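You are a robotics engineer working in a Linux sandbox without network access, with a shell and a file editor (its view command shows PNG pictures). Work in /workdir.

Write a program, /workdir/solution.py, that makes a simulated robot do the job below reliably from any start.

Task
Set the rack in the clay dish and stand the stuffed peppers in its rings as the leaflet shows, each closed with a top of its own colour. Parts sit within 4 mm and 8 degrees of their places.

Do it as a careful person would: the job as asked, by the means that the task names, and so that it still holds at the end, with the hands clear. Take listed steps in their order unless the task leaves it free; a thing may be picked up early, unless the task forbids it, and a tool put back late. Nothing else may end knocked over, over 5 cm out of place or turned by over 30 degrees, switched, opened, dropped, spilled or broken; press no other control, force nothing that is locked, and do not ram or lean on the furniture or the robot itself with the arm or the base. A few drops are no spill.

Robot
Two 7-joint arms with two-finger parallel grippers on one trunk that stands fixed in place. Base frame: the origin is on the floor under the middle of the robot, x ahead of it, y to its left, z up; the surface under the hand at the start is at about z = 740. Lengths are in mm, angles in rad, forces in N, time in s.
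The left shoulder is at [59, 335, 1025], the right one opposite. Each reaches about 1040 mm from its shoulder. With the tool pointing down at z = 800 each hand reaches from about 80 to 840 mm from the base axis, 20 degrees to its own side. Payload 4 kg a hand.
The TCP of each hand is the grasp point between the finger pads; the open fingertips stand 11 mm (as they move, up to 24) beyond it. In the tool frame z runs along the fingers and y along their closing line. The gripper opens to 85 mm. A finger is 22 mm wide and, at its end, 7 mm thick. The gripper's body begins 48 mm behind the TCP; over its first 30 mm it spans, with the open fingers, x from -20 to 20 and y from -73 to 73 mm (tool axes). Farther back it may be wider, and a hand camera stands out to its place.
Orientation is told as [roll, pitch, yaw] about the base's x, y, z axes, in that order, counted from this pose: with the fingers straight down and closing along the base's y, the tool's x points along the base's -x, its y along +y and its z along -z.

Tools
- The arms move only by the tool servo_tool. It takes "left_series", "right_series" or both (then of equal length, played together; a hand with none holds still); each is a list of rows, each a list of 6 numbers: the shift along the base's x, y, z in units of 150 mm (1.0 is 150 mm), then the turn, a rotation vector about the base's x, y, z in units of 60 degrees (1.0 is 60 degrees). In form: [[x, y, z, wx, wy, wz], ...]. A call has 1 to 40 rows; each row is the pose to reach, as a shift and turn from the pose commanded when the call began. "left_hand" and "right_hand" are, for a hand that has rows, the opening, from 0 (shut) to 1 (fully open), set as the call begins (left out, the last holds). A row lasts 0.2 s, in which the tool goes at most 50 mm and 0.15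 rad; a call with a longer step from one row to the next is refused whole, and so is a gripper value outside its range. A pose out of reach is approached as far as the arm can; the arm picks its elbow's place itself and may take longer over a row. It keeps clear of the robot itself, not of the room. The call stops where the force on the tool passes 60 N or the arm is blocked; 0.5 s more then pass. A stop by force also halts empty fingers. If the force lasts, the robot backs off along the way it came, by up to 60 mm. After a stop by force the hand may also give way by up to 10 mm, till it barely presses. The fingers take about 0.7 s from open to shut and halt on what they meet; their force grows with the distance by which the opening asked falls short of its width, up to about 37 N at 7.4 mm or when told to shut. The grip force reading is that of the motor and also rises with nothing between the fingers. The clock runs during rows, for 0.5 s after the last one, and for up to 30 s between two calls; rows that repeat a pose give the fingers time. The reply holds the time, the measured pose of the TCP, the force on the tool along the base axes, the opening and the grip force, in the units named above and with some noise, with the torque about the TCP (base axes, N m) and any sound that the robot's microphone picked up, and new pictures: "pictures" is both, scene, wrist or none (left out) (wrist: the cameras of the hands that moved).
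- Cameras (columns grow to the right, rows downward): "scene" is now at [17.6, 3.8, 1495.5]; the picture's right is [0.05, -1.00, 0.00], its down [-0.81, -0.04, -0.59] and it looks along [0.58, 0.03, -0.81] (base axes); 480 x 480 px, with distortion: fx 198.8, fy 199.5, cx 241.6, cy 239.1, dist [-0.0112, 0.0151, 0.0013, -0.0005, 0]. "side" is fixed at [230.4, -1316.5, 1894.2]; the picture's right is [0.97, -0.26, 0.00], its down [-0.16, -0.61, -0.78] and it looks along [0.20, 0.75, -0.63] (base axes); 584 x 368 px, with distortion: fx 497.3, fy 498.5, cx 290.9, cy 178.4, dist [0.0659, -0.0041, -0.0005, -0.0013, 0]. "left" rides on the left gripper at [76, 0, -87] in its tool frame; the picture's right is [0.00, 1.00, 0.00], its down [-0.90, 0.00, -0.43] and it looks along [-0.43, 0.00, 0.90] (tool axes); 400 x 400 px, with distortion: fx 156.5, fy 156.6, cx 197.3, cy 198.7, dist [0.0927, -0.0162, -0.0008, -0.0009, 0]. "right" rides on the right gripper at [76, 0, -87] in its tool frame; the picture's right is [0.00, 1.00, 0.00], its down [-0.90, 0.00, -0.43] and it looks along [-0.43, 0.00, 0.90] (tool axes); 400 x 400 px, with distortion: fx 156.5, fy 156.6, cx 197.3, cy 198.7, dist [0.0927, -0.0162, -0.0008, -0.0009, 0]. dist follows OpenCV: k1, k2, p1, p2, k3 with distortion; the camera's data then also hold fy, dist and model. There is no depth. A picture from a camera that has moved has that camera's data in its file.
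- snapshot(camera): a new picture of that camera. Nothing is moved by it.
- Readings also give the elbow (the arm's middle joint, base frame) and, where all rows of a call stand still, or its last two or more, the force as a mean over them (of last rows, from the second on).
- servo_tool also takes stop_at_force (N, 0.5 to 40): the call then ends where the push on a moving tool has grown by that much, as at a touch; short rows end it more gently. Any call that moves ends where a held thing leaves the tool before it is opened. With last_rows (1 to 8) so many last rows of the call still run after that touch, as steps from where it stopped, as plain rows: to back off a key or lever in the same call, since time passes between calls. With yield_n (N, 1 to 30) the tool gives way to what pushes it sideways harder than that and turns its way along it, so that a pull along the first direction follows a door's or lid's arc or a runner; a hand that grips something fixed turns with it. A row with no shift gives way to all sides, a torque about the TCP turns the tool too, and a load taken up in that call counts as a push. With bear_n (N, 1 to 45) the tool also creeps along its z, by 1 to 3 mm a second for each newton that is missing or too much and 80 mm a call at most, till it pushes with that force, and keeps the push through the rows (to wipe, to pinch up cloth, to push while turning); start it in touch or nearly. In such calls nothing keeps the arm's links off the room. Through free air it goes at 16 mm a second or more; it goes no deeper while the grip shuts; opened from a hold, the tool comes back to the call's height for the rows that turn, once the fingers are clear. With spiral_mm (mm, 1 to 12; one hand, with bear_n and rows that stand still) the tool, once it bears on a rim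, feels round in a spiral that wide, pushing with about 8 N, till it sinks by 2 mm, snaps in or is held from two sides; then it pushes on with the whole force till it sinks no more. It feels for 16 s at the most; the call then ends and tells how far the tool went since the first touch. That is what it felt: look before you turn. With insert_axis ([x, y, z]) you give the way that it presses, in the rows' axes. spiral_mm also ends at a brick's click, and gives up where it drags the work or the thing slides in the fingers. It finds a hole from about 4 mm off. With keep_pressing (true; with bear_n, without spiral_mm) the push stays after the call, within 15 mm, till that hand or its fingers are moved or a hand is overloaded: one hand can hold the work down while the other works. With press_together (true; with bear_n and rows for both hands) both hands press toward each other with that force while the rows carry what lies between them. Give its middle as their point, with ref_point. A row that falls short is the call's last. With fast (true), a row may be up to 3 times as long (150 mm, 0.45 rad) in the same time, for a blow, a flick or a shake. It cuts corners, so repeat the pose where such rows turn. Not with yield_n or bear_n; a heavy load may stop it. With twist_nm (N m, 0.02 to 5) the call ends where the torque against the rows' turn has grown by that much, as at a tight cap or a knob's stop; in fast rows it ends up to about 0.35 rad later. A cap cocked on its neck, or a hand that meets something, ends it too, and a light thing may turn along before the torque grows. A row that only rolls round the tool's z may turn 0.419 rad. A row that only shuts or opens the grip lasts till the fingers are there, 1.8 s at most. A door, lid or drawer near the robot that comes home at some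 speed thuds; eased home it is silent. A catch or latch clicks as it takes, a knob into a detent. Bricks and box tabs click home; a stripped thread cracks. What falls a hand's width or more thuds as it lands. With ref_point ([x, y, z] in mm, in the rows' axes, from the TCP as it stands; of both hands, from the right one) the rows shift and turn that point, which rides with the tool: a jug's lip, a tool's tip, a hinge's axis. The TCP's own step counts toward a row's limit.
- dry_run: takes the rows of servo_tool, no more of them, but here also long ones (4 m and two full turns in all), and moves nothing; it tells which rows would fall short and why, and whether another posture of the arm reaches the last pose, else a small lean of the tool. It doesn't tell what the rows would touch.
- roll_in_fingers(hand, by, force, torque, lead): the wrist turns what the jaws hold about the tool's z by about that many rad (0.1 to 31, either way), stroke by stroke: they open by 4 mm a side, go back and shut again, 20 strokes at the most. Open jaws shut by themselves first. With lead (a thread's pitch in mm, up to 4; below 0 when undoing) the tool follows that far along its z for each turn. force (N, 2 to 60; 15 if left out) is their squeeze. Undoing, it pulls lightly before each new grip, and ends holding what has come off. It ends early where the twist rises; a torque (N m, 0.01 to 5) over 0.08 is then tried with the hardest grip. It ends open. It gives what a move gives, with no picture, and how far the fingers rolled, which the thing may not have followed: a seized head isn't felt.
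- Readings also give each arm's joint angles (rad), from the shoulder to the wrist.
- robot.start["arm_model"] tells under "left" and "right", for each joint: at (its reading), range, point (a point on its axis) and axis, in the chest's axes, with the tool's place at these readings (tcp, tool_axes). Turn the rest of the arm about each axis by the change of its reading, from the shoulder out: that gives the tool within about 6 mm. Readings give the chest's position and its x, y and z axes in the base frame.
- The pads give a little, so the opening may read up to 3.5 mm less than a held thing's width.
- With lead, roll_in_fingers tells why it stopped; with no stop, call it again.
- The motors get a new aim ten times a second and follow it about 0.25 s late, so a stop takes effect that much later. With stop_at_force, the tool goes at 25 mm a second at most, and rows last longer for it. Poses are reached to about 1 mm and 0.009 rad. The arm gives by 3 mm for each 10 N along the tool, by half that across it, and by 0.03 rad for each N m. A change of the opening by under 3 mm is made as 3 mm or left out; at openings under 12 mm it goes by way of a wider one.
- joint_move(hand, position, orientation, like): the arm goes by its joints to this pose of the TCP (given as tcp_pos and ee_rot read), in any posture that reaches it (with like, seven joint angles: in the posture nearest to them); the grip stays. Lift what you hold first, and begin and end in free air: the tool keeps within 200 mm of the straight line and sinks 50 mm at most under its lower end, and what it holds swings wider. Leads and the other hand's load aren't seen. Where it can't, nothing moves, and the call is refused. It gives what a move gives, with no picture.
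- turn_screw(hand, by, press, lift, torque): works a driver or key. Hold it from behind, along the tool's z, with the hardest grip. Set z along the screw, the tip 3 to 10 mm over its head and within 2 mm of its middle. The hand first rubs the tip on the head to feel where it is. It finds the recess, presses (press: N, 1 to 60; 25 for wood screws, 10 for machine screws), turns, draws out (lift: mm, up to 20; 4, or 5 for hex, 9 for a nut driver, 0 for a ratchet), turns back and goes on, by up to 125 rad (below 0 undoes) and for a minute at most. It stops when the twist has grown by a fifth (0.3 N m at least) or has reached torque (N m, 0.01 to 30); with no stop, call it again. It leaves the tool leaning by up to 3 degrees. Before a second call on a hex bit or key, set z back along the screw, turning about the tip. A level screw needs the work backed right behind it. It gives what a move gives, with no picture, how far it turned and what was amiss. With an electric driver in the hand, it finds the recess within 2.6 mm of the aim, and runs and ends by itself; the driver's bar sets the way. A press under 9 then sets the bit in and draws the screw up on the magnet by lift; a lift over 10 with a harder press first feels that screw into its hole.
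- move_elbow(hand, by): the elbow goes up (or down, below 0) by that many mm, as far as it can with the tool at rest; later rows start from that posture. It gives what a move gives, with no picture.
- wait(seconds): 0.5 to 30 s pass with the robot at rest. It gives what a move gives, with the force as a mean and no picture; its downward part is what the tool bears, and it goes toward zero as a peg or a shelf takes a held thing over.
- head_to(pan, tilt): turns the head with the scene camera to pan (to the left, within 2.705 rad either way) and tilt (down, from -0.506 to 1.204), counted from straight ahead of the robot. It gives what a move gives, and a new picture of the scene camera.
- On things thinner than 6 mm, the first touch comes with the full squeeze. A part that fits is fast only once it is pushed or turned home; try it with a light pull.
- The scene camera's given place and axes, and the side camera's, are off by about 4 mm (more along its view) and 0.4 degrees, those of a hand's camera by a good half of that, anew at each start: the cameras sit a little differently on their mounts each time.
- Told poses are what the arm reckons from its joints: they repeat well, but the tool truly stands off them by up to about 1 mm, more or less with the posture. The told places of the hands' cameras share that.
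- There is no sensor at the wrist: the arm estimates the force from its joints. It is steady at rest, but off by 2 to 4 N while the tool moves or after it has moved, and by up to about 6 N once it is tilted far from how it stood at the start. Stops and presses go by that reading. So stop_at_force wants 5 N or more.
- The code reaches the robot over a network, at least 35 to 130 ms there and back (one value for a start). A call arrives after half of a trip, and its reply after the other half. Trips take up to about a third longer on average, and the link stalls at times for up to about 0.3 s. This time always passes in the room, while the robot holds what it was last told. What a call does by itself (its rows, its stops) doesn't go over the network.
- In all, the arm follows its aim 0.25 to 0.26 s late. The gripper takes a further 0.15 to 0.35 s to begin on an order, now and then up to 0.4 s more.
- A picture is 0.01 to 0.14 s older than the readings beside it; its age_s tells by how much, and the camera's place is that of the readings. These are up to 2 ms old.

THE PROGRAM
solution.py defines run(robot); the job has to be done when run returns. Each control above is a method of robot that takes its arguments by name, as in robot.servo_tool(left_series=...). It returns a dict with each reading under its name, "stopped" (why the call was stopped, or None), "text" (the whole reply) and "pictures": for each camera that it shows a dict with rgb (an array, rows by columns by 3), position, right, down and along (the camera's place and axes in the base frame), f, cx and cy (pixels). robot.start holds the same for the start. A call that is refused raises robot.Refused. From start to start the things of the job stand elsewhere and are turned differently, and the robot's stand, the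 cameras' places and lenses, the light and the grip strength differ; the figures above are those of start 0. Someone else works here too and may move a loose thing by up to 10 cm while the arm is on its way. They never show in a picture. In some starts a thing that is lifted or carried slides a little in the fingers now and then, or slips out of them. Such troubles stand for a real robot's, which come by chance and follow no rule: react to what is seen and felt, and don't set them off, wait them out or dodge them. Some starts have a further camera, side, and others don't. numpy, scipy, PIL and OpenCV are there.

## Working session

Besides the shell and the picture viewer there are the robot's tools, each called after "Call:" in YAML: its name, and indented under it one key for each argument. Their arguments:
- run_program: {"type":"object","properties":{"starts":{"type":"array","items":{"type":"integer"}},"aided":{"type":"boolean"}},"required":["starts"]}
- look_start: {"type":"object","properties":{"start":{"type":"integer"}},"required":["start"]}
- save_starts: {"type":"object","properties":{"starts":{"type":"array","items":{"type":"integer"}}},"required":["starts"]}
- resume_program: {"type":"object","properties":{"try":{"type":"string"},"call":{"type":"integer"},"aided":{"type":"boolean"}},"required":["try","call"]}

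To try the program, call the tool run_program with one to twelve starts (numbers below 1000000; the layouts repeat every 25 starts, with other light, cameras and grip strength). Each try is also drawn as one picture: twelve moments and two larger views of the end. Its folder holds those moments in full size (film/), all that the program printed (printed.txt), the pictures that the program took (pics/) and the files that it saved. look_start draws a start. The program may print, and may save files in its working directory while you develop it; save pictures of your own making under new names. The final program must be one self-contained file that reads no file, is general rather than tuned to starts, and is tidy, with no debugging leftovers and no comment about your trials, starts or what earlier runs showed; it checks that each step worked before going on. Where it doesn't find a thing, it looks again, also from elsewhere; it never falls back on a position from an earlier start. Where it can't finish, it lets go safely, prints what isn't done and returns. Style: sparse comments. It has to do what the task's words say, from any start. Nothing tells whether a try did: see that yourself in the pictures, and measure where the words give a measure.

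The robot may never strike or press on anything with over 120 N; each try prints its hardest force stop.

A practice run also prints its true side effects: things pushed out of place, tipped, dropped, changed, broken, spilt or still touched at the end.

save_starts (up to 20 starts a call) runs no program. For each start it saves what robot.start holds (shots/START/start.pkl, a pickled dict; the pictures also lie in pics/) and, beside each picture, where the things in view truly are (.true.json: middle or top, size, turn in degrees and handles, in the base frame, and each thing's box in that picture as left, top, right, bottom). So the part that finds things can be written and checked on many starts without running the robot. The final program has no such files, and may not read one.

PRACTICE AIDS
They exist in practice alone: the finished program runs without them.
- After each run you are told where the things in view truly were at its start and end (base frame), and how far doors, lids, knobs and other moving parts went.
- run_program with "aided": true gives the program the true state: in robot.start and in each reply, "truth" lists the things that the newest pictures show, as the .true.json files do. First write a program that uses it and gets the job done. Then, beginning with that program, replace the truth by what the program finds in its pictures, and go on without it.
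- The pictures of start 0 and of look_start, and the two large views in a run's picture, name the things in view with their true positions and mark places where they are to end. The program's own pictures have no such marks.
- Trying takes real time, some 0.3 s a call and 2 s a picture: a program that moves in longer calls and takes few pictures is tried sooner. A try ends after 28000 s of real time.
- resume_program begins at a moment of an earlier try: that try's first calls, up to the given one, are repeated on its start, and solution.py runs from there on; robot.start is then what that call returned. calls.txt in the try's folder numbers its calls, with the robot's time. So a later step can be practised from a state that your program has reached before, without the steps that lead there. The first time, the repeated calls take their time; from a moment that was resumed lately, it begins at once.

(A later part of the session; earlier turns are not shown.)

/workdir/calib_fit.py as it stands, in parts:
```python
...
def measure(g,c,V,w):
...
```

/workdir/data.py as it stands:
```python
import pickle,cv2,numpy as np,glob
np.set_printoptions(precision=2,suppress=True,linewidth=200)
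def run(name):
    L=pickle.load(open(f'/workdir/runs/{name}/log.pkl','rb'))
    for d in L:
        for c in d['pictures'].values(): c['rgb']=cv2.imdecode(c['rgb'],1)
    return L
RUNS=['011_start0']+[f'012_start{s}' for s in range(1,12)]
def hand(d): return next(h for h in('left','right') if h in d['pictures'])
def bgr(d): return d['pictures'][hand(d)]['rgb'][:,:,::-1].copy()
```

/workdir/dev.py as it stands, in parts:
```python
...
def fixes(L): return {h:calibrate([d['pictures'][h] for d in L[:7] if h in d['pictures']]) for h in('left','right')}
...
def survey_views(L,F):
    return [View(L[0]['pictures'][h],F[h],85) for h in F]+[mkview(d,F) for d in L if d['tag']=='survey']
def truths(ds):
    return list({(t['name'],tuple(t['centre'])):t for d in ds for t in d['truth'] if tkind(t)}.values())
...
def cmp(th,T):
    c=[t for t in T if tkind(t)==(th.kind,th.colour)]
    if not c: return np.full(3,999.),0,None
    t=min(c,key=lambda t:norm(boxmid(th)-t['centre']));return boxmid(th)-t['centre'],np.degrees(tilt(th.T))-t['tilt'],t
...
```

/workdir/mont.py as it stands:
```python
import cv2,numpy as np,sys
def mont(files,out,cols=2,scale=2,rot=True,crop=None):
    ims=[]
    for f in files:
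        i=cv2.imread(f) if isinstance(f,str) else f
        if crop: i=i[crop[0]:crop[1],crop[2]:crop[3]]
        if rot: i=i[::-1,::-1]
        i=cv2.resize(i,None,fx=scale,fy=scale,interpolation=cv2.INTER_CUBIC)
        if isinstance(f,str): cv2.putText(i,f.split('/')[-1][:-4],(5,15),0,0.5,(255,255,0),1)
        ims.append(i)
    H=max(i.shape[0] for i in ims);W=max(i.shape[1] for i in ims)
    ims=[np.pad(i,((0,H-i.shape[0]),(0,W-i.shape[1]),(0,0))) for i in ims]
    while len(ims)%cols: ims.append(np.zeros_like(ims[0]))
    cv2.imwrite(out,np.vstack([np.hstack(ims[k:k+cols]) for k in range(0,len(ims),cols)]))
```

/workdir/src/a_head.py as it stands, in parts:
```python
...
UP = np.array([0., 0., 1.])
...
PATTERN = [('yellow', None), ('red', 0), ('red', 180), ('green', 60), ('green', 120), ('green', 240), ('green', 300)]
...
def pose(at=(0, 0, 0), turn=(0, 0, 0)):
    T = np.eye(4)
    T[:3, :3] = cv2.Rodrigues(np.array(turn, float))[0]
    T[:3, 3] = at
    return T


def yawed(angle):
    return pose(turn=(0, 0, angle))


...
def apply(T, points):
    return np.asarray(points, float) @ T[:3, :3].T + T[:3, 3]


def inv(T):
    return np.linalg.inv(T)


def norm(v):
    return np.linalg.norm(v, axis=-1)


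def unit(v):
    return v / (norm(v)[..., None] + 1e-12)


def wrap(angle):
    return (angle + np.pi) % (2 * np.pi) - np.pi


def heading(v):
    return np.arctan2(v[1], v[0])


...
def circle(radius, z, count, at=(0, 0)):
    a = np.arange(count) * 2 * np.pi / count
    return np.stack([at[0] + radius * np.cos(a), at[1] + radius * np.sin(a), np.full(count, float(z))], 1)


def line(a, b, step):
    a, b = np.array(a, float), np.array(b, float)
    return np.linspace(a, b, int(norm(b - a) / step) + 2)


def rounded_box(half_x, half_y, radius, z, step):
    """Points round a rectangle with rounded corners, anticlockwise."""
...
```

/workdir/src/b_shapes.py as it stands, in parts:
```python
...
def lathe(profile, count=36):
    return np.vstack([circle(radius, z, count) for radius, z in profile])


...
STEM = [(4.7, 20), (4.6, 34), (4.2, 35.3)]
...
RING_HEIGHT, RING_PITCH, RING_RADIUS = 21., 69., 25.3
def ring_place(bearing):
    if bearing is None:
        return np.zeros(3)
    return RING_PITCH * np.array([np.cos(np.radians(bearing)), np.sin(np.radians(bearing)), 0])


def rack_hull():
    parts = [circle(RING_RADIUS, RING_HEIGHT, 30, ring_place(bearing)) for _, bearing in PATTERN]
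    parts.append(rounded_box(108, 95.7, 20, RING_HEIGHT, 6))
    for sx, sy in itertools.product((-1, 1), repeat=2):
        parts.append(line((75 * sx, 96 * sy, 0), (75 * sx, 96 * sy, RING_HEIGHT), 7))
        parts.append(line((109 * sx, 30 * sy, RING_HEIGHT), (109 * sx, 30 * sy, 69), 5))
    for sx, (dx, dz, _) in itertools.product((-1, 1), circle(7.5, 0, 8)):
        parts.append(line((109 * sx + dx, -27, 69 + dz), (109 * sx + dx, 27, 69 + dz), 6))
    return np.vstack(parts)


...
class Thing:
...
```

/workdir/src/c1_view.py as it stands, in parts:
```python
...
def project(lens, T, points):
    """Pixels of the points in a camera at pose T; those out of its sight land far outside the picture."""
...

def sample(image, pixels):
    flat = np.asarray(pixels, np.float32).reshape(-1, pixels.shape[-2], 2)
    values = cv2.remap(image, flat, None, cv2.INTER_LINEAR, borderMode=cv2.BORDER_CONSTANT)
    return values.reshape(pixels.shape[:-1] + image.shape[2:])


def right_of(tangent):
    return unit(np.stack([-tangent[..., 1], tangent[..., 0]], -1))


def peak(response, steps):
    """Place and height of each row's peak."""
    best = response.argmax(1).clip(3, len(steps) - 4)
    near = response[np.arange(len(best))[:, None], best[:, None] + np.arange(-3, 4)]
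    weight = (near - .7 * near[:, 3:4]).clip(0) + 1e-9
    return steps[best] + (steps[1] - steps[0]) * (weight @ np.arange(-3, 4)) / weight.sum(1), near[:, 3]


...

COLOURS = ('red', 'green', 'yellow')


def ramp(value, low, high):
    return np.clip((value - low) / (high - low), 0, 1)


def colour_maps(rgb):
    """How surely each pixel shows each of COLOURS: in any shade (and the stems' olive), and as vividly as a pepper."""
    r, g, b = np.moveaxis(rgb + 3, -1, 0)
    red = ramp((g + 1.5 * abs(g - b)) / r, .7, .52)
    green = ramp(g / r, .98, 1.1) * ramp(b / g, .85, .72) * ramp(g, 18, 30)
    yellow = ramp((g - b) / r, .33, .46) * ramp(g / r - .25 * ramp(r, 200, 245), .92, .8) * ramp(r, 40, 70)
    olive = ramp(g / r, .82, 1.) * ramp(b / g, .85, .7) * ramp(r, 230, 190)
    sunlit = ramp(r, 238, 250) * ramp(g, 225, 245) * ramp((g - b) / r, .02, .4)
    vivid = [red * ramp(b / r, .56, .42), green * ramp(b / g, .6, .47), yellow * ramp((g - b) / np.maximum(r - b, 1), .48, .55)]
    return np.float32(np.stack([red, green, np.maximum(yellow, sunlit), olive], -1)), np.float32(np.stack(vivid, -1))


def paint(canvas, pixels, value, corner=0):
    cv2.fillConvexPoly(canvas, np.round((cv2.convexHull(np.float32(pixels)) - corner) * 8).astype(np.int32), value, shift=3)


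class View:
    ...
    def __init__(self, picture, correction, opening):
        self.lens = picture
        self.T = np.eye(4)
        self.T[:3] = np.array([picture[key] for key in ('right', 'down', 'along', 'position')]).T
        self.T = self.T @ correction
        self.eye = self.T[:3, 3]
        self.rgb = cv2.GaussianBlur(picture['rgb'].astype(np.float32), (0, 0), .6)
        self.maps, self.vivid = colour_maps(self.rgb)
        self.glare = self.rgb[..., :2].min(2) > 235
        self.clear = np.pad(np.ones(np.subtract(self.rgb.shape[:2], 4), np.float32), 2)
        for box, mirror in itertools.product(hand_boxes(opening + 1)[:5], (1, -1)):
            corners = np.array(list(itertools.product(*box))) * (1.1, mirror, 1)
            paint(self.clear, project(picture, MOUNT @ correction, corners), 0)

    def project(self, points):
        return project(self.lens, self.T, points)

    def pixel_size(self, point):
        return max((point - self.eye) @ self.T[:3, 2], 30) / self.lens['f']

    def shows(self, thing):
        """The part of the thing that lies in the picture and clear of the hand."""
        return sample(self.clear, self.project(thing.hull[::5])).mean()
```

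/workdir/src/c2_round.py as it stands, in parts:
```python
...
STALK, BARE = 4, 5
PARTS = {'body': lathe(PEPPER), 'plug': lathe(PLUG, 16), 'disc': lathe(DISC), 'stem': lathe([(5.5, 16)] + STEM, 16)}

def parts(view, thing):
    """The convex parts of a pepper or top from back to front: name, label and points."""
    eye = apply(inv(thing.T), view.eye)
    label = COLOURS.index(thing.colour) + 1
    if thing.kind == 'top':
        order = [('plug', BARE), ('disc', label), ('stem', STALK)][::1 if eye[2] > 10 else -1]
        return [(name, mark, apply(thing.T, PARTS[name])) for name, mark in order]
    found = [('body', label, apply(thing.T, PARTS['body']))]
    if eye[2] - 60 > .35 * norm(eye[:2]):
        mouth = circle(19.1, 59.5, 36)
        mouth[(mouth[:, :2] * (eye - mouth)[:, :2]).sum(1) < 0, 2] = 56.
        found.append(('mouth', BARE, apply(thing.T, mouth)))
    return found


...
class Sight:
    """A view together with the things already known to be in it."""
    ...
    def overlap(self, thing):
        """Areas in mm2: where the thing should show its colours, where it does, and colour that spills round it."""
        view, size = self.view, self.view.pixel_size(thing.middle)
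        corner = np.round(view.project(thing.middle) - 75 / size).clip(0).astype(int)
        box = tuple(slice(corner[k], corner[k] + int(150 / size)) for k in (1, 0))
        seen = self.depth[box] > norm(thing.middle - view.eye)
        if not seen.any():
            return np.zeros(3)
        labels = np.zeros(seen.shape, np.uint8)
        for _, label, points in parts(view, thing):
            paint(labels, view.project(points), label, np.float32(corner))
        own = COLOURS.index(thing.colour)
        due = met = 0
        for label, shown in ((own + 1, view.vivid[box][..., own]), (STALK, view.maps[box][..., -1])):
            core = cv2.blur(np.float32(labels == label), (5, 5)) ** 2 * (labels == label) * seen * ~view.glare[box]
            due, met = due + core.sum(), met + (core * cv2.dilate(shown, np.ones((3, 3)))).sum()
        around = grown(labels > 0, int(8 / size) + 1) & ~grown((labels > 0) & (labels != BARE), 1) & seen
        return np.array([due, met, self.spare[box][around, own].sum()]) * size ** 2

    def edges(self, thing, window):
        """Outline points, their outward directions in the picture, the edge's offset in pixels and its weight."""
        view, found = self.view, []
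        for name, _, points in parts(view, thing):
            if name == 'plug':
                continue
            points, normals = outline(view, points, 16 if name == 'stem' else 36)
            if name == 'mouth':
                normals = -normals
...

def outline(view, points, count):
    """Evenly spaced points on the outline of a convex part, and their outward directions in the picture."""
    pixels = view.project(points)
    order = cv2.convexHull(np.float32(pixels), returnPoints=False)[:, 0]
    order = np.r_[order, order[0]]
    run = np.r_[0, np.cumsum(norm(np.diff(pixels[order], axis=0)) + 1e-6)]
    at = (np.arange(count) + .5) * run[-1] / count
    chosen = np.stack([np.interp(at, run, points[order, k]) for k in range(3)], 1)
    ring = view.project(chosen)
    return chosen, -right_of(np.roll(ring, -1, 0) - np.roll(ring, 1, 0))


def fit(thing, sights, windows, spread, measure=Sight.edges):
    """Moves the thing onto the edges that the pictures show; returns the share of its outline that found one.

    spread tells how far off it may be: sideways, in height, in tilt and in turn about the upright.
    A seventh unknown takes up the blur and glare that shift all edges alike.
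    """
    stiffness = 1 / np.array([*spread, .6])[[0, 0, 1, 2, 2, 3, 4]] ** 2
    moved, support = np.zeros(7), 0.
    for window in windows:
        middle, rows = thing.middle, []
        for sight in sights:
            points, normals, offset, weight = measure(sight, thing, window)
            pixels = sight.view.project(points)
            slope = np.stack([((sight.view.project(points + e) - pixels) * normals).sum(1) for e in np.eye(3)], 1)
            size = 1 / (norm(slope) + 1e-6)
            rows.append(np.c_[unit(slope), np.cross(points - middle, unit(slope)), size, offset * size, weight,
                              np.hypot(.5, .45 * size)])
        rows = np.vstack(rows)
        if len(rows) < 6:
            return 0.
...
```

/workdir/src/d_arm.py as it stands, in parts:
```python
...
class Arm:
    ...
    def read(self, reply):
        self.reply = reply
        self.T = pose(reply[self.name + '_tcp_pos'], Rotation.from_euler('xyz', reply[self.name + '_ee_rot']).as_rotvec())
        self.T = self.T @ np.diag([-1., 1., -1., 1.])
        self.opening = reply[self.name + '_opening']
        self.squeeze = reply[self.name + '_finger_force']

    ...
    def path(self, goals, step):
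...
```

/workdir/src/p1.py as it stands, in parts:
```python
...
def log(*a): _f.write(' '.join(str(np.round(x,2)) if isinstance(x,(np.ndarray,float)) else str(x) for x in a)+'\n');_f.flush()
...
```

View /workdir/pics/m.png

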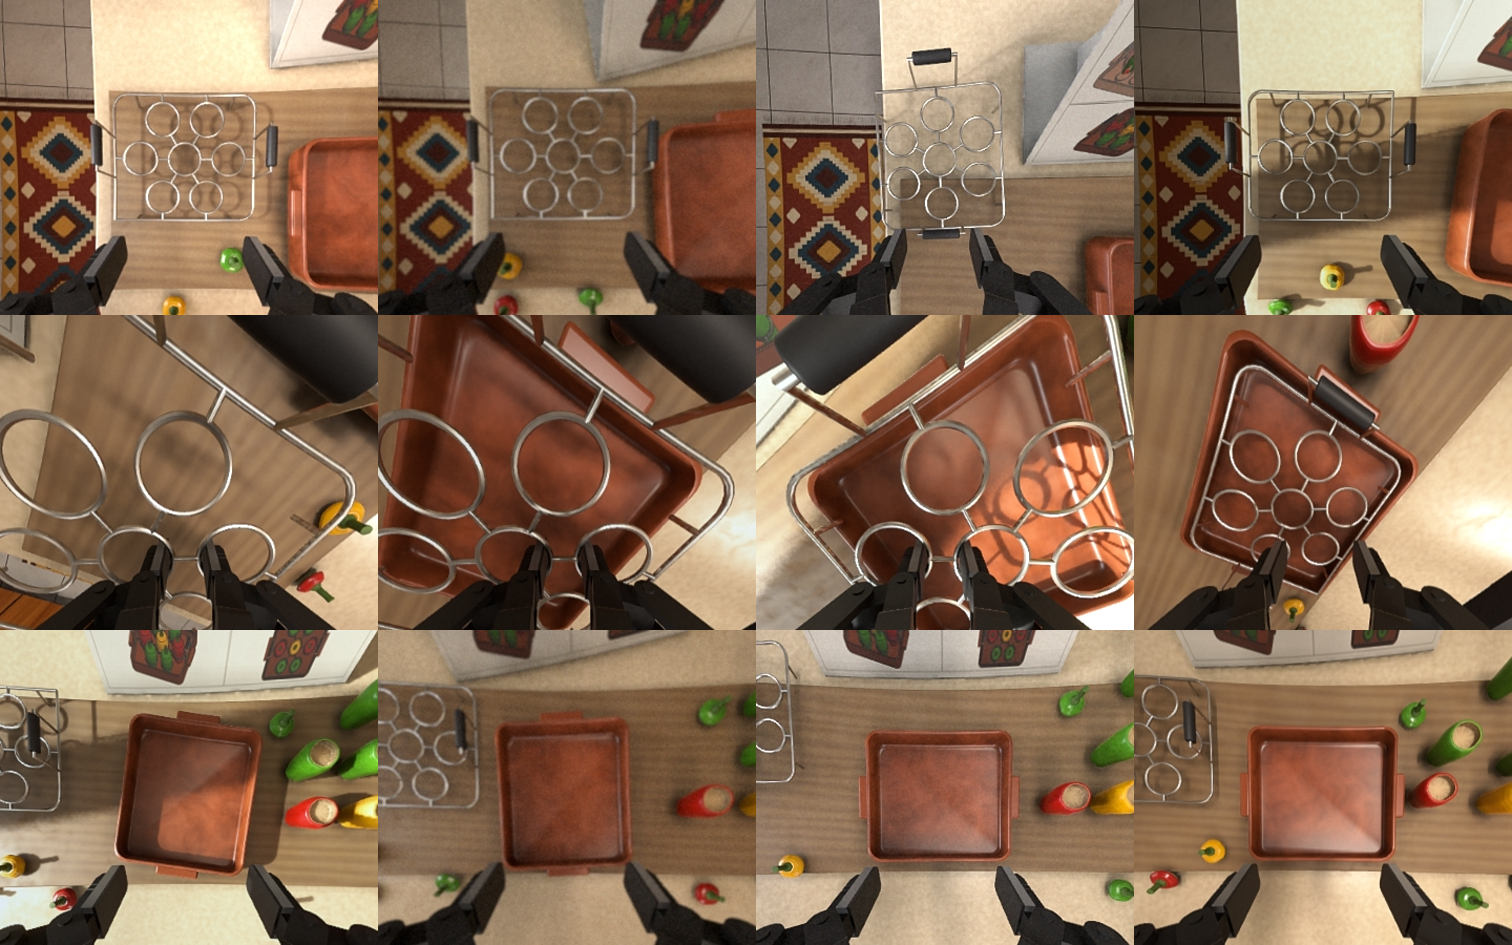

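```bash
cd /workdir; python - <<'E'
s=open('src/c1_view.py').read()
s=s.replace('''    """How surely each pixel shows each of COLOURS: in any shade (and the stems' olive), and as vividly as a pepper."""''','''    """How surely each pixel shows each of SHADES, and each of COLOURS as vividly as a pepper does."""''')
s=s.replace("COLOURS = ('red', 'green', 'yellow')\n","COLOURS = ('red', 'green', 'yellow')\nSHADES = COLOURS + ('olive', 'clay')\n")
i=s.index("    vivid = [red");j=s.index("def paint")
s=s[:i]+'''    hue = (g - b) / np.maximum(r - b, 1)
    clay = ramp(hue, .39, .32) * ramp(hue, .08, .15) * ramp(b / r, .85, .72)
    vivid = [red * ramp(b / r, .56, .42), green * ramp(b / g, .6, .47), yellow * ramp(hue, .48, .55)]
    return np.float32(np.stack([red, green, np.maximum(yellow, sunlit), olive, clay], -1)), np.float32(np.stack(vivid, -1))


'''+s[j:]
s=s.replace("        self.glare =","        self.steel = (self.rgb[..., 2] + 4) / (self.rgb[..., 0] + 8)\n        self.glare =")
s=s.replace("def sample(image, pixels):\n    flat = np.asarray(pixels, np.float32).reshape(-1, pixels.shape[-2], 2)\n    values = cv2.remap(image, flat, None, cv2.INTER_LINEAR, borderMode=cv2.BORDER_CONSTANT)\n    return values.reshape(pixels.shape[:-1] + image.shape[2:])",
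"def sample(image, pixels):\n    flat = np.asarray(pixels, np.float32).reshape(-1, pixels.shape[-2], 2)\n    values = cv2.remap(image, flat, None, cv2.INTER_LINEAR, borderMode=cv2.BORDER_CONSTANT)\n    return values.reshape(pixels.shape[:-1] + image.shape[2:])")
s=s.replace("    return np.float32(np.stack([red, green, np.maximum(yellow, sunlit), olive, clay], -1)), np.float32(np.stack(vivid, -1))","    return dict(zip(SHADES, (red, green, np.maximum(yellow, sunlit), olive, clay))), np.stack(vivid, -1)")
s=s.replace("SHADES = COLOURS + ('olive', 'clay')\n","").replace("each of SHADES, and each of COLOURS as vividly as a pepper does.","a colour in any shade, and each of COLOURS as vividly as a pepper does.")
s=s.replace("    return dict(zip(SHADES, (red, green, np.maximum(yellow, sunlit), olive, clay))), np.stack(vivid, -1)","    return dict(red=red, green=green, yellow=np.maximum(yellow, sunlit), olive=olive, clay=clay), np.stack(vivid, -1)")
open('src/c1_view.py','w').write(s)

s=open('src/c2_round.py').read()
s=s.replace("view.maps[box][..., -1]","view.maps['olive'][box]")
i=s.index("    def edges(self, thing, window):");j=s.index("def outline(")
s=s[:i]+'''    def scan(self, points, normals, reach, margin):
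        """Steps in pixels across the points, the pixels there, and whether nothing hides them."""
        steps = np.arange(-round(2 * reach) - margin, round(2 * reach) + margin + 1) / 2
        rays = self.view.project(points)[:, None] + steps[:, None] * normals[:, None]
        return steps, rays, sample(self.depth, rays) > norm(points - self.view.eye)[:, None] - 15

    def borders(self, points, normals, colour, reach):
        """Where the colour ends, across each point of an outline."""
        steps, rays, seen = self.scan(points, normals, reach, 6)
        rgb, shade = sample(self.view.rgb, rays), sample(self.view.maps[colour], rays)
        light = rgb.sum(2) + 60
        tint = rgb / light[..., None]
        contrast = .4 * norm(rgb[:, 8:-4] - rgb[:, 4:-8]) / light[:, 6:-6] + norm(tint[:, 8:-4] - tint[:, 4:-8])
        inside = np.max([shade[:, k:k - 12] for k in (0, 2, 4)], 0)
        step = (inside - (shade[:, 10:-2] + shade[:, 12:]) / 2).clip(0)
        if colour == 'olive':
            pale = rgb[..., 2] / (rgb.max(2) + 5)
            step = np.maximum(step, inside * ramp(pale[:, 3:-9] - pale[:, 9:-3], 0, .1))
        response = contrast * step * (seen[:, 2:-10] & seen[:, 10:-2]) * np.exp(-.5 * (steps[6:-6] / reach) ** 2)
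        offset, strength = peak(response, steps[6:-6])
        keep = seen[:, len(steps) // 2]
        return points[keep], normals[keep], offset[keep], ramp(strength[keep], .008, .04)

    def wires(self, points, normals, reach, size):
        """Where a grey wire runs, across each point."""
        side = int(2 * (2.5 / size + 1.5))
        steps, rays, seen = self.scan(points, normals, reach, side)
        steel = cv2.blur(sample(self.view.steel, rays), (side // 2 | 1, 1))
        ridge = steel[:, side:-side] - np.maximum(steel[:, :-2 * side], steel[:, 2 * side:])
        response = ridge * (seen[:, :-2 * side] & seen[:, 2 * side:]) * np.exp(-.5 * (steps[side:-side] / reach) ** 2)
        offset, strength = peak(response, steps[side:-side])
        keep = seen[:, len(steps) // 2]
        return points[keep], normals[keep], offset[keep], ramp(strength[keep], .005, .035)

    def edges(self, thing, window):
        """Points of the thing's edges, their directions across in the picture, the offsets found and their weights."""
        view, size = self.view, self.view.pixel_size(thing.middle)
        reach = window / size + 2
        if thing.kind == 'rack':
            points = apply(thing.T, WIRES)
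            along = view.project(apply(thing.T, WIRES + WIRE_WAYS)) - view.project(points)
            return self.wires(points, right_of(along), reach, size)
        found = []
        for name, _, solid in parts(view, thing):
            points, normals = outline(view, solid, {'stem': 16, 'dish': 120}.get(name, 36))
            local = abs(apply(inv(thing.T), points))
            keep = local[:, 2] > 21 if name == 'stem' else local[:, 1] > 38 if name == 'dish' else local[:, 2] >= 0
            if name != 'plug' and keep.any():
                found.append(self.borders(points[keep], normals[keep] * (-1 if name == 'mouth' else 1),
                                          'olive' if name == 'stem' else thing.colour, reach))
        return [np.concatenate(column) for column in zip(*found)]


'''+s[j:]
s=s.replace('''    eye = apply(inv(thing.T), view.eye)
    label =''','''    if thing.kind == 'dish':
        return [('dish', BARE, apply(thing.T, PARTS['dish']))]
    eye = apply(inv(thing.T), view.eye)
    label =''').replace("of a pepper or top from back","of a thing from back")
s=s.replace("'stem': lathe([(5.5, 16)] + STEM, 16)}","'stem': lathe([(5.5, 16)] + STEM, 16),\n         'dish': np.vstack([rounded_box(118 - inset, 106 - inset, 20, z, 300) for inset, z in ((1.5, 1), (0, 5), (0, 37), (1.5, 40))])}")
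s=s.replace("def fit(thing, sights, windows, spread, measure=Sight.edges):","def fit(thing, sights, windows, spread):").replace("measure(sight, thing, window)","sight.edges(thing, window)")
open('src/c2_round.py','w').write(s)

s=open('src/b_shapes.py').read()
s=s.replace('''def rack_hull():
    parts = [circle(RING_RADIUS, RING_HEIGHT, 30, ring_place(bearing)) for _, bearing in PATTERN]
    parts.append(rounded_box(108, 95.7, 20, RING_HEIGHT, 6))
''','''LOOPS = [circle(RING_RADIUS, RING_HEIGHT, 30, ring_place(bearing)) for _, bearing in PATTERN]
LOOPS.append(rounded_box(108, 95.7, 20, RING_HEIGHT, 6))
WIRES = np.vstack(LOOPS)
WIRE_WAYS = np.vstack([unit(np.roll(loop, -1, 0) - np.roll(loop, 1, 0)) for loop in LOOPS])


def rack_hull():
    parts = [WIRES]
''')
open('src/b_shapes.py','w').write(s)
E
cat > src/c3_big.py <<'E'

# ---------------------------------------------------------------- dish and rack

CELL = 3.


def stencil(kind, yaw):
    """The dish or the rack from above: one layer for each cue, zero in sum."""
    def layer(shapes, width):
        canvas = np.zeros((121, 121), np.uint8)
        pixels = [np.round((apply(yawed(yaw), shape)[:, 1::-1] / CELL + 60) * 8).astype(np.int32) for shape in shapes]
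        for shape in pixels:
            if width:
                cv2.polylines(canvas, [shape], True, 255, width, cv2.LINE_AA, 3)
            else:
                cv2.fillConvexPoly(canvas, shape, 255, cv2.LINE_AA, 3)
        sharp = cv2.GaussianBlur(np.float32(canvas), (0, 0), .7)
        sharp -= cv2.GaussianBlur(sharp, (0, 0), 3 if width == 1 else 5)
        return sharp / abs(sharp).sum()

    if kind == 'dish':
        return [layer([rounded_box(118, 106, 20, 0, 300), rounded_box(132, 33, 2, 0, 300)], 0)]
    return [layer(LOOPS, 1), layer([line((x, -20, 0), (x, 20, 0), 100) for x in (-109, 109)], 4)]


def cues(kind, view):
    """What marks the dish or the rack in a picture, and how far above the foot."""
    if kind == 'dish':
        return [(view.maps['clay'], 40)]
    light = np.log(view.rgb.max(2) + 10)
    wire = cv2.morphologyEx(view.steel, cv2.MORPH_TOPHAT, np.ones((7, 7)))
    grip = ramp(cv2.morphologyEx(light, cv2.MORPH_BLACKHAT, np.ones((23, 23))), .2, .7) * ramp(view.steel, .55, .75)
    return [(ramp(wire, .02, .12), RING_HEIGHT), (.25 * grip, 69)]


def find_large(kind, views, known, low, high):
    """The dish or the rack with its foot within a box, and the share of its edges that the pictures show."""
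    xs, ys = (np.arange(a - 150, b + 150, CELL) for a, b in zip(low[:2], high[:2]))
    plane = np.stack(np.meshgrid(xs, ys, [0.], indexing='ij'), -1)[:, :, 0]
    layers = [cues(kind, view) for view in views]
    stencils = [(yaw, stencil(kind, yaw)) for yaw in np.radians(np.arange(0, 180, 3))]
    guesses = []
    for z in np.arange(low[2], high[2] + 1, 6 if kind == 'rack' else 12):
        flats = []
        for k, (_, height) in enumerate(layers[0]):
            pixels = [view.project(plane + (z + height) * UP) for view in views]
            weights = [sample(view.clear, at) * (300 / norm(plane + z * UP - view.eye)) ** 4 for view, at in zip(views, pixels)]
            total = sum(sample(layer[k][0], at) * weight for layer, at, weight in zip(layers, pixels, weights))
            flats.append(np.float32(total / (sum(weights) + .02)))
        for yaw, kernels in stencils:
            match = sum(cv2.filter2D(flat, -1, kernel) for flat, kernel in zip(flats, kernels))[50:-50, 50:-50]
            i, j = np.unravel_index(match.argmax(), match.shape)
            guesses.append((match[i, j], (xs[i + 50], ys[j + 50], z), yaw))
    sights, tried, best = [Sight(view, known) for view in views], [], (0., None)
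    for _, at, yaw in sorted(guesses, reverse=True):
        if len(tried) < 6 and all(norm(np.subtract(at, a)) > 10 or abs(wrap(2 * (yaw - b))) > .3 for a, b in tried):
            tried.append((at, yaw))
            thing = Thing(kind, 'clay' if kind == 'dish' else 'wire', pose(at) @ yawed(yaw))
            near = sorted((s for s in sights if s.view.shows(thing) > .4), key=lambda s: norm(s.view.eye - at))[:4]
            if near:
                best = max(best, (fit(thing, near, (10, 8, 6, 4, 3, 2), (15, 15, .15, .15)), thing), key=lambda pair: pair[0])
    return best

E
cat > /tmp/t6.py <<'E'
import sys;sys.path.insert(0,'/workdir')
from dev import *
def rep(m,th,T):
    e,dt,t=cmp(th,T);return '%.2f %s yaw %.1f tilt %.1f'%(m,e,(np.degrees(heading(th.T[:3,0]))-t['yaw']+90)%180-90,dt)
for s in range(12):
    L=run(RUNS[s]);F=fixes(L);V=survey_views(L,F);T=truths(L[:8]);t0=time.time()
    print(s,*[k+' '+rep(*find_large(k,V,[],(450,-450,740),(920,650,752)),T) for k in('dish','rack')],'%.1f'%(time.time()-t0))
E
python /tmp/t6.py
```

```text
0 dish 0.90 [ 2.77 -0.47 -5.62] yaw -0.6 tilt 1.9 rack 0.88 [1.07 1.86 2.13] yaw 0.0 tilt 0.3 2.8
1 dish 0.93 [0.88 0.13 1.33] yaw -0.5 tilt 2.0 rack 0.85 [0.2  0.04 4.14] yaw -0.1 tilt 0.7 2.7
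2 dish 0.91 [ 2.37 -0.45 -1.81] yaw 0.0 tilt 0.9 rack 0.87 [ 2.99 -0.92  2.55] yaw -0.2 tilt 0.1 2.7
3 dish 0.87 [ 2.42 -0.37 -6.89] yaw -0.3 tilt 1.5 rack 0.93 [0.14 1.04 1.21] yaw 0.1 tilt 0.3 2.7
4 dish 0.86 [ 1.53  2.26 -1.88] yaw 0.5 tilt 0.7 rack 0.88 [0.39 1.77 1.51] yaw 0.1 tilt 0.4 2.7
5 dish 0.92 [0.63 1.68 0.05] yaw -0.2 tilt 1.8 rack 0.85 [0.29 1.32 0.77] yaw 0.2 tilt 0.7 2.8
6 dish 0.92 [ 2.38 -1.84 -5.71] yaw 0.0 tilt 0.7 rack 0.94 [0.41 1.82 2.19] yaw 0.2 tilt 0.6 2.7
7 dish 0.98 [1.31 1.44 0.79] yaw -0.3 tilt 0.7 rack 0.89 [0.89 1.66 1.64] yaw -0.2 tilt 0.1 2.7
8 dish 0.85 [0.6  1.7  1.92] yaw 0.2 tilt 0.7 rack 0.93 [0.97 1.27 4.82] yaw 0.1 tilt 0.6 2.7
9 dish 0.96 [ 1.85 -1.22 -4.5 ] yaw -0.1 tilt 0.9 rack 0.88 [ 0.77 -0.03  2.29] yaw -0.0 tilt 0.5 2.7
10 dish 0.95 [ 1.42 -0.1  -0.84] yaw -0.1 tilt 1.0 rack 0.76 [1.23 0.65 2.  ] yaw 0.4 tilt 0.9 2.9
11 dish 0.98 [ 3.33 -1.8  -4.22] yaw -0.2 tilt 0.8 rack 0.87 [1.91 2.15 2.62] yaw 0.0 tilt 0.3 2.9
```

```bash
cd /workdir && ls && wc -l src/* && cat src/a_head.py src/b_shapes.py
```

```text
base.py
calib.pkl
calib_fit.py
data.py
dev.py
geo.py
mont.py
pics
runs
shots
solution.py
src
start0
tl.py
   93 src/a_head.py
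   90 src/b_shapes.py
  131 src/c1_view.py
  226 src/c2_round.py
   63 src/c3_big.py
   97 src/d_arm.py
  158 src/p1.py
  858 total
"""Sets the wire rack in the clay dish, stands the stuffed peppers in its rings and closes them with their tops.

Lengths are in mm, angles in rad. A pose is a 4 x 4 matrix in the base frame.
"""
import itertools

import cv2
import numpy as np
from scipy.ndimage import map_coordinates
from scipy.optimize import least_squares
from scipy.spatial.transform import Rotation

UP = np.array([0., 0., 1.])
FLIP = np.diag([1., -1., -1., 1.])
TABLE, BOARD = 740., 752.

# The leaflet's pattern: colour and bearing of the ring from the rack's handles (None: the middle ring).
PATTERN = [('yellow', None), ('red', 0), ('red', 180), ('green', 60), ('green', 120), ('green', 240), ('green', 300)]


# ---------------------------------------------------------------- geometry

def pose(at=(0, 0, 0), turn=(0, 0, 0)):
    T = np.eye(4)
    T[:3, :3] = cv2.Rodrigues(np.array(turn, float))[0]
    T[:3, 3] = at
    return T


def yawed(angle):
    return pose(turn=(0, 0, angle))


def pitched(angle):
    return pose(turn=(0, angle, 0))


def raised(T, height):
    return pose((0, 0, height)) @ T


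def apply(T, points):
    return np.asarray(points, float) @ T[:3, :3].T + T[:3, 3]


def inv(T):
    return np.linalg.inv(T)


def norm(v):
    return np.linalg.norm(v, axis=-1)


def unit(v):
    return v / (norm(v)[..., None] + 1e-12)


def wrap(angle):
    return (angle + np.pi) % (2 * np.pi) - np.pi


def heading(v):
    return np.arctan2(v[1], v[0])


def tilt(T):
    return np.arccos(np.clip(T[2, 2], -1, 1))


def axis_pose(at, axis):
    """The pose with its z along the axis and its y level."""
    return pose(at) @ yawed(heading(axis)) @ pitched(np.arccos(np.clip(axis[2], -1, 1)))


def circle(radius, z, count, at=(0, 0)):
    a = np.arange(count) * 2 * np.pi / count
    return np.stack([at[0] + radius * np.cos(a), at[1] + radius * np.sin(a), np.full(count, float(z))], 1)


def line(a, b, step):
    a, b = np.array(a, float), np.array(b, float)
    return np.linspace(a, b, int(norm(b - a) / step) + 2)


def rounded_box(half_x, half_y, radius, z, step):
    """Points round a rectangle with rounded corners, anticlockwise."""
    arcs = []
    for k, (sx, sy) in enumerate([(1, 1), (-1, 1), (-1, -1), (1, -1)]):
        a = (k + np.linspace(0, 1, 6)) * np.pi / 2
        arcs.append(np.stack([sx * (half_x - radius) + radius * np.cos(a),
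                              sy * (half_y - radius) + radius * np.sin(a), np.full(6, float(z))], 1))
    return np.vstack([part for k in range(4) for part in (arcs[k], line(arcs[k][-1], arcs[(k + 1) % 4][0], step)[1:-1])])


# ---------------------------------------------------------------- shapes, each with its origin in the middle of its foot

def lathe(profile, count=36):
    return np.vstack([circle(radius, z, count) for radius, z in profile])


PEPPER = [(14.5, 0), (17.4, 4), (18.7, 12), (20.1, 21), (22.4, 35), (23.6, 45), (23.5, 51), (22.6, 56.5), (20.6, 60)]
DISC = [(19.3, 6), (20, 7.3), (18.5, 10.5), (15.5, 13), (9, 15)]
PLUG = [(14.5, 0), (15.5, 5)]
STEM = [(4.7, 20), (4.6, 34), (4.2, 35.3)]
TOP_SEAT = 54.
DISH_FLOOR = 7.
RING_HEIGHT, RING_PITCH, RING_RADIUS = 21., 69., 25.3


def ring_place(bearing):
    if bearing is None:
        return np.zeros(3)
    return RING_PITCH * np.array([np.cos(np.radians(bearing)), np.sin(np.radians(bearing)), 0])


LOOPS = [circle(RING_RADIUS, RING_HEIGHT, 30, ring_place(bearing)) for _, bearing in PATTERN]
LOOPS.append(rounded_box(108, 95.7, 20, RING_HEIGHT, 6))
WIRES = np.vstack(LOOPS)
WIRE_WAYS = np.vstack([unit(np.roll(loop, -1, 0) - np.roll(loop, 1, 0)) for loop in LOOPS])


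def rack_hull():
    parts = [WIRES]
    for sx, sy in itertools.product((-1, 1), repeat=2):
        parts.append(line((75 * sx, 96 * sy, 0), (75 * sx, 96 * sy, RING_HEIGHT), 7))
        parts.append(line((109 * sx, 30 * sy, RING_HEIGHT), (109 * sx, 30 * sy, 69), 5))
    for sx, (dx, dz, _) in itertools.product((-1, 1), circle(7.5, 0, 8)):
        parts.append(line((109 * sx + dx, -27, 69 + dz), (109 * sx + dx, 27, 69 + dz), 6))
    return np.vstack(parts)


def dish_hull():
    parts = [rounded_box(118 - inset, 106 - inset, 20, z, 6) for inset in (0, 6) for z in (0, 14, 28, 40)]
    return np.vstack(parts + [line((x, -33, 40), (x, 33, 40), 6) for x in (-132, -125, 125, 132)])


HULLS = {'pepper': lathe(PEPPER + [(14, 58)], 24), 'top': lathe(PLUG + DISC + STEM, 16), 'rack': rack_hull(), 'dish': dish_hull()}
MIDDLES = {'pepper': 32., 'top': 10., 'rack': RING_HEIGHT, 'dish': 30.}


class Thing:
    def __init__(self, kind, colour, T):
        self.kind, self.colour, self.T = kind, colour, T

    def __str__(self):
        return f'{self.colour} {self.kind}'

    @property
    def middle(self):
        return apply(self.T, (0, 0, MIDDLES[self.kind]))

    @property
    def hull(self):
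        return apply(self.T, HULLS[self.kind])


def fingertip(opening):
    """How far the fingertips stand beyond the TCP."""
    return np.sqrt(57.15 ** 2 - (opening / 2 - 5.4) ** 2) - 32.4


def hand_boxes(opening):
    """The hand as boxes in the tool frame, mirrored in y: rows of low and high x, y and z."""
    t, h = fingertip(opening), opening / 2
    return np.array([[-10, 10, h, h + 6.5, t - 38, t], [-8, 8, h, h + 14, t - 38, t - 7],
                     [-15, 15, h, h + 26, t - 50, t - 37], [-18, 18, h / 2, min(h + 44, 77), t - 66, t - 46],
                     [-20, 20, 0, 60 + h * .4, -95, -48], [-57, 45, 0, 45, -320, -84],
                     [62, 101, 0, 23, -120, -84]]).reshape(-1, 3, 2)


def hand_corners(opening):
    corners = np.array([c for box in hand_boxes(opening) for c in itertools.product(*box)])
    return np.vstack([corners, corners * (1, -1, 1)])


def hand_gap(T, opening, points):
    """The least distance from the hand at pose T to the points."""
    local = apply(inv(T), points)
    local[:, 1] = abs(local[:, 1])
    boxes = hand_boxes(opening)
    outside = np.maximum(boxes[None, :, :, 0] - local[:, None], local[:, None] - boxes[None, :, :, 1]).clip(0)
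    return np.sqrt((outside ** 2).sum(2).min(initial=1e4))
```

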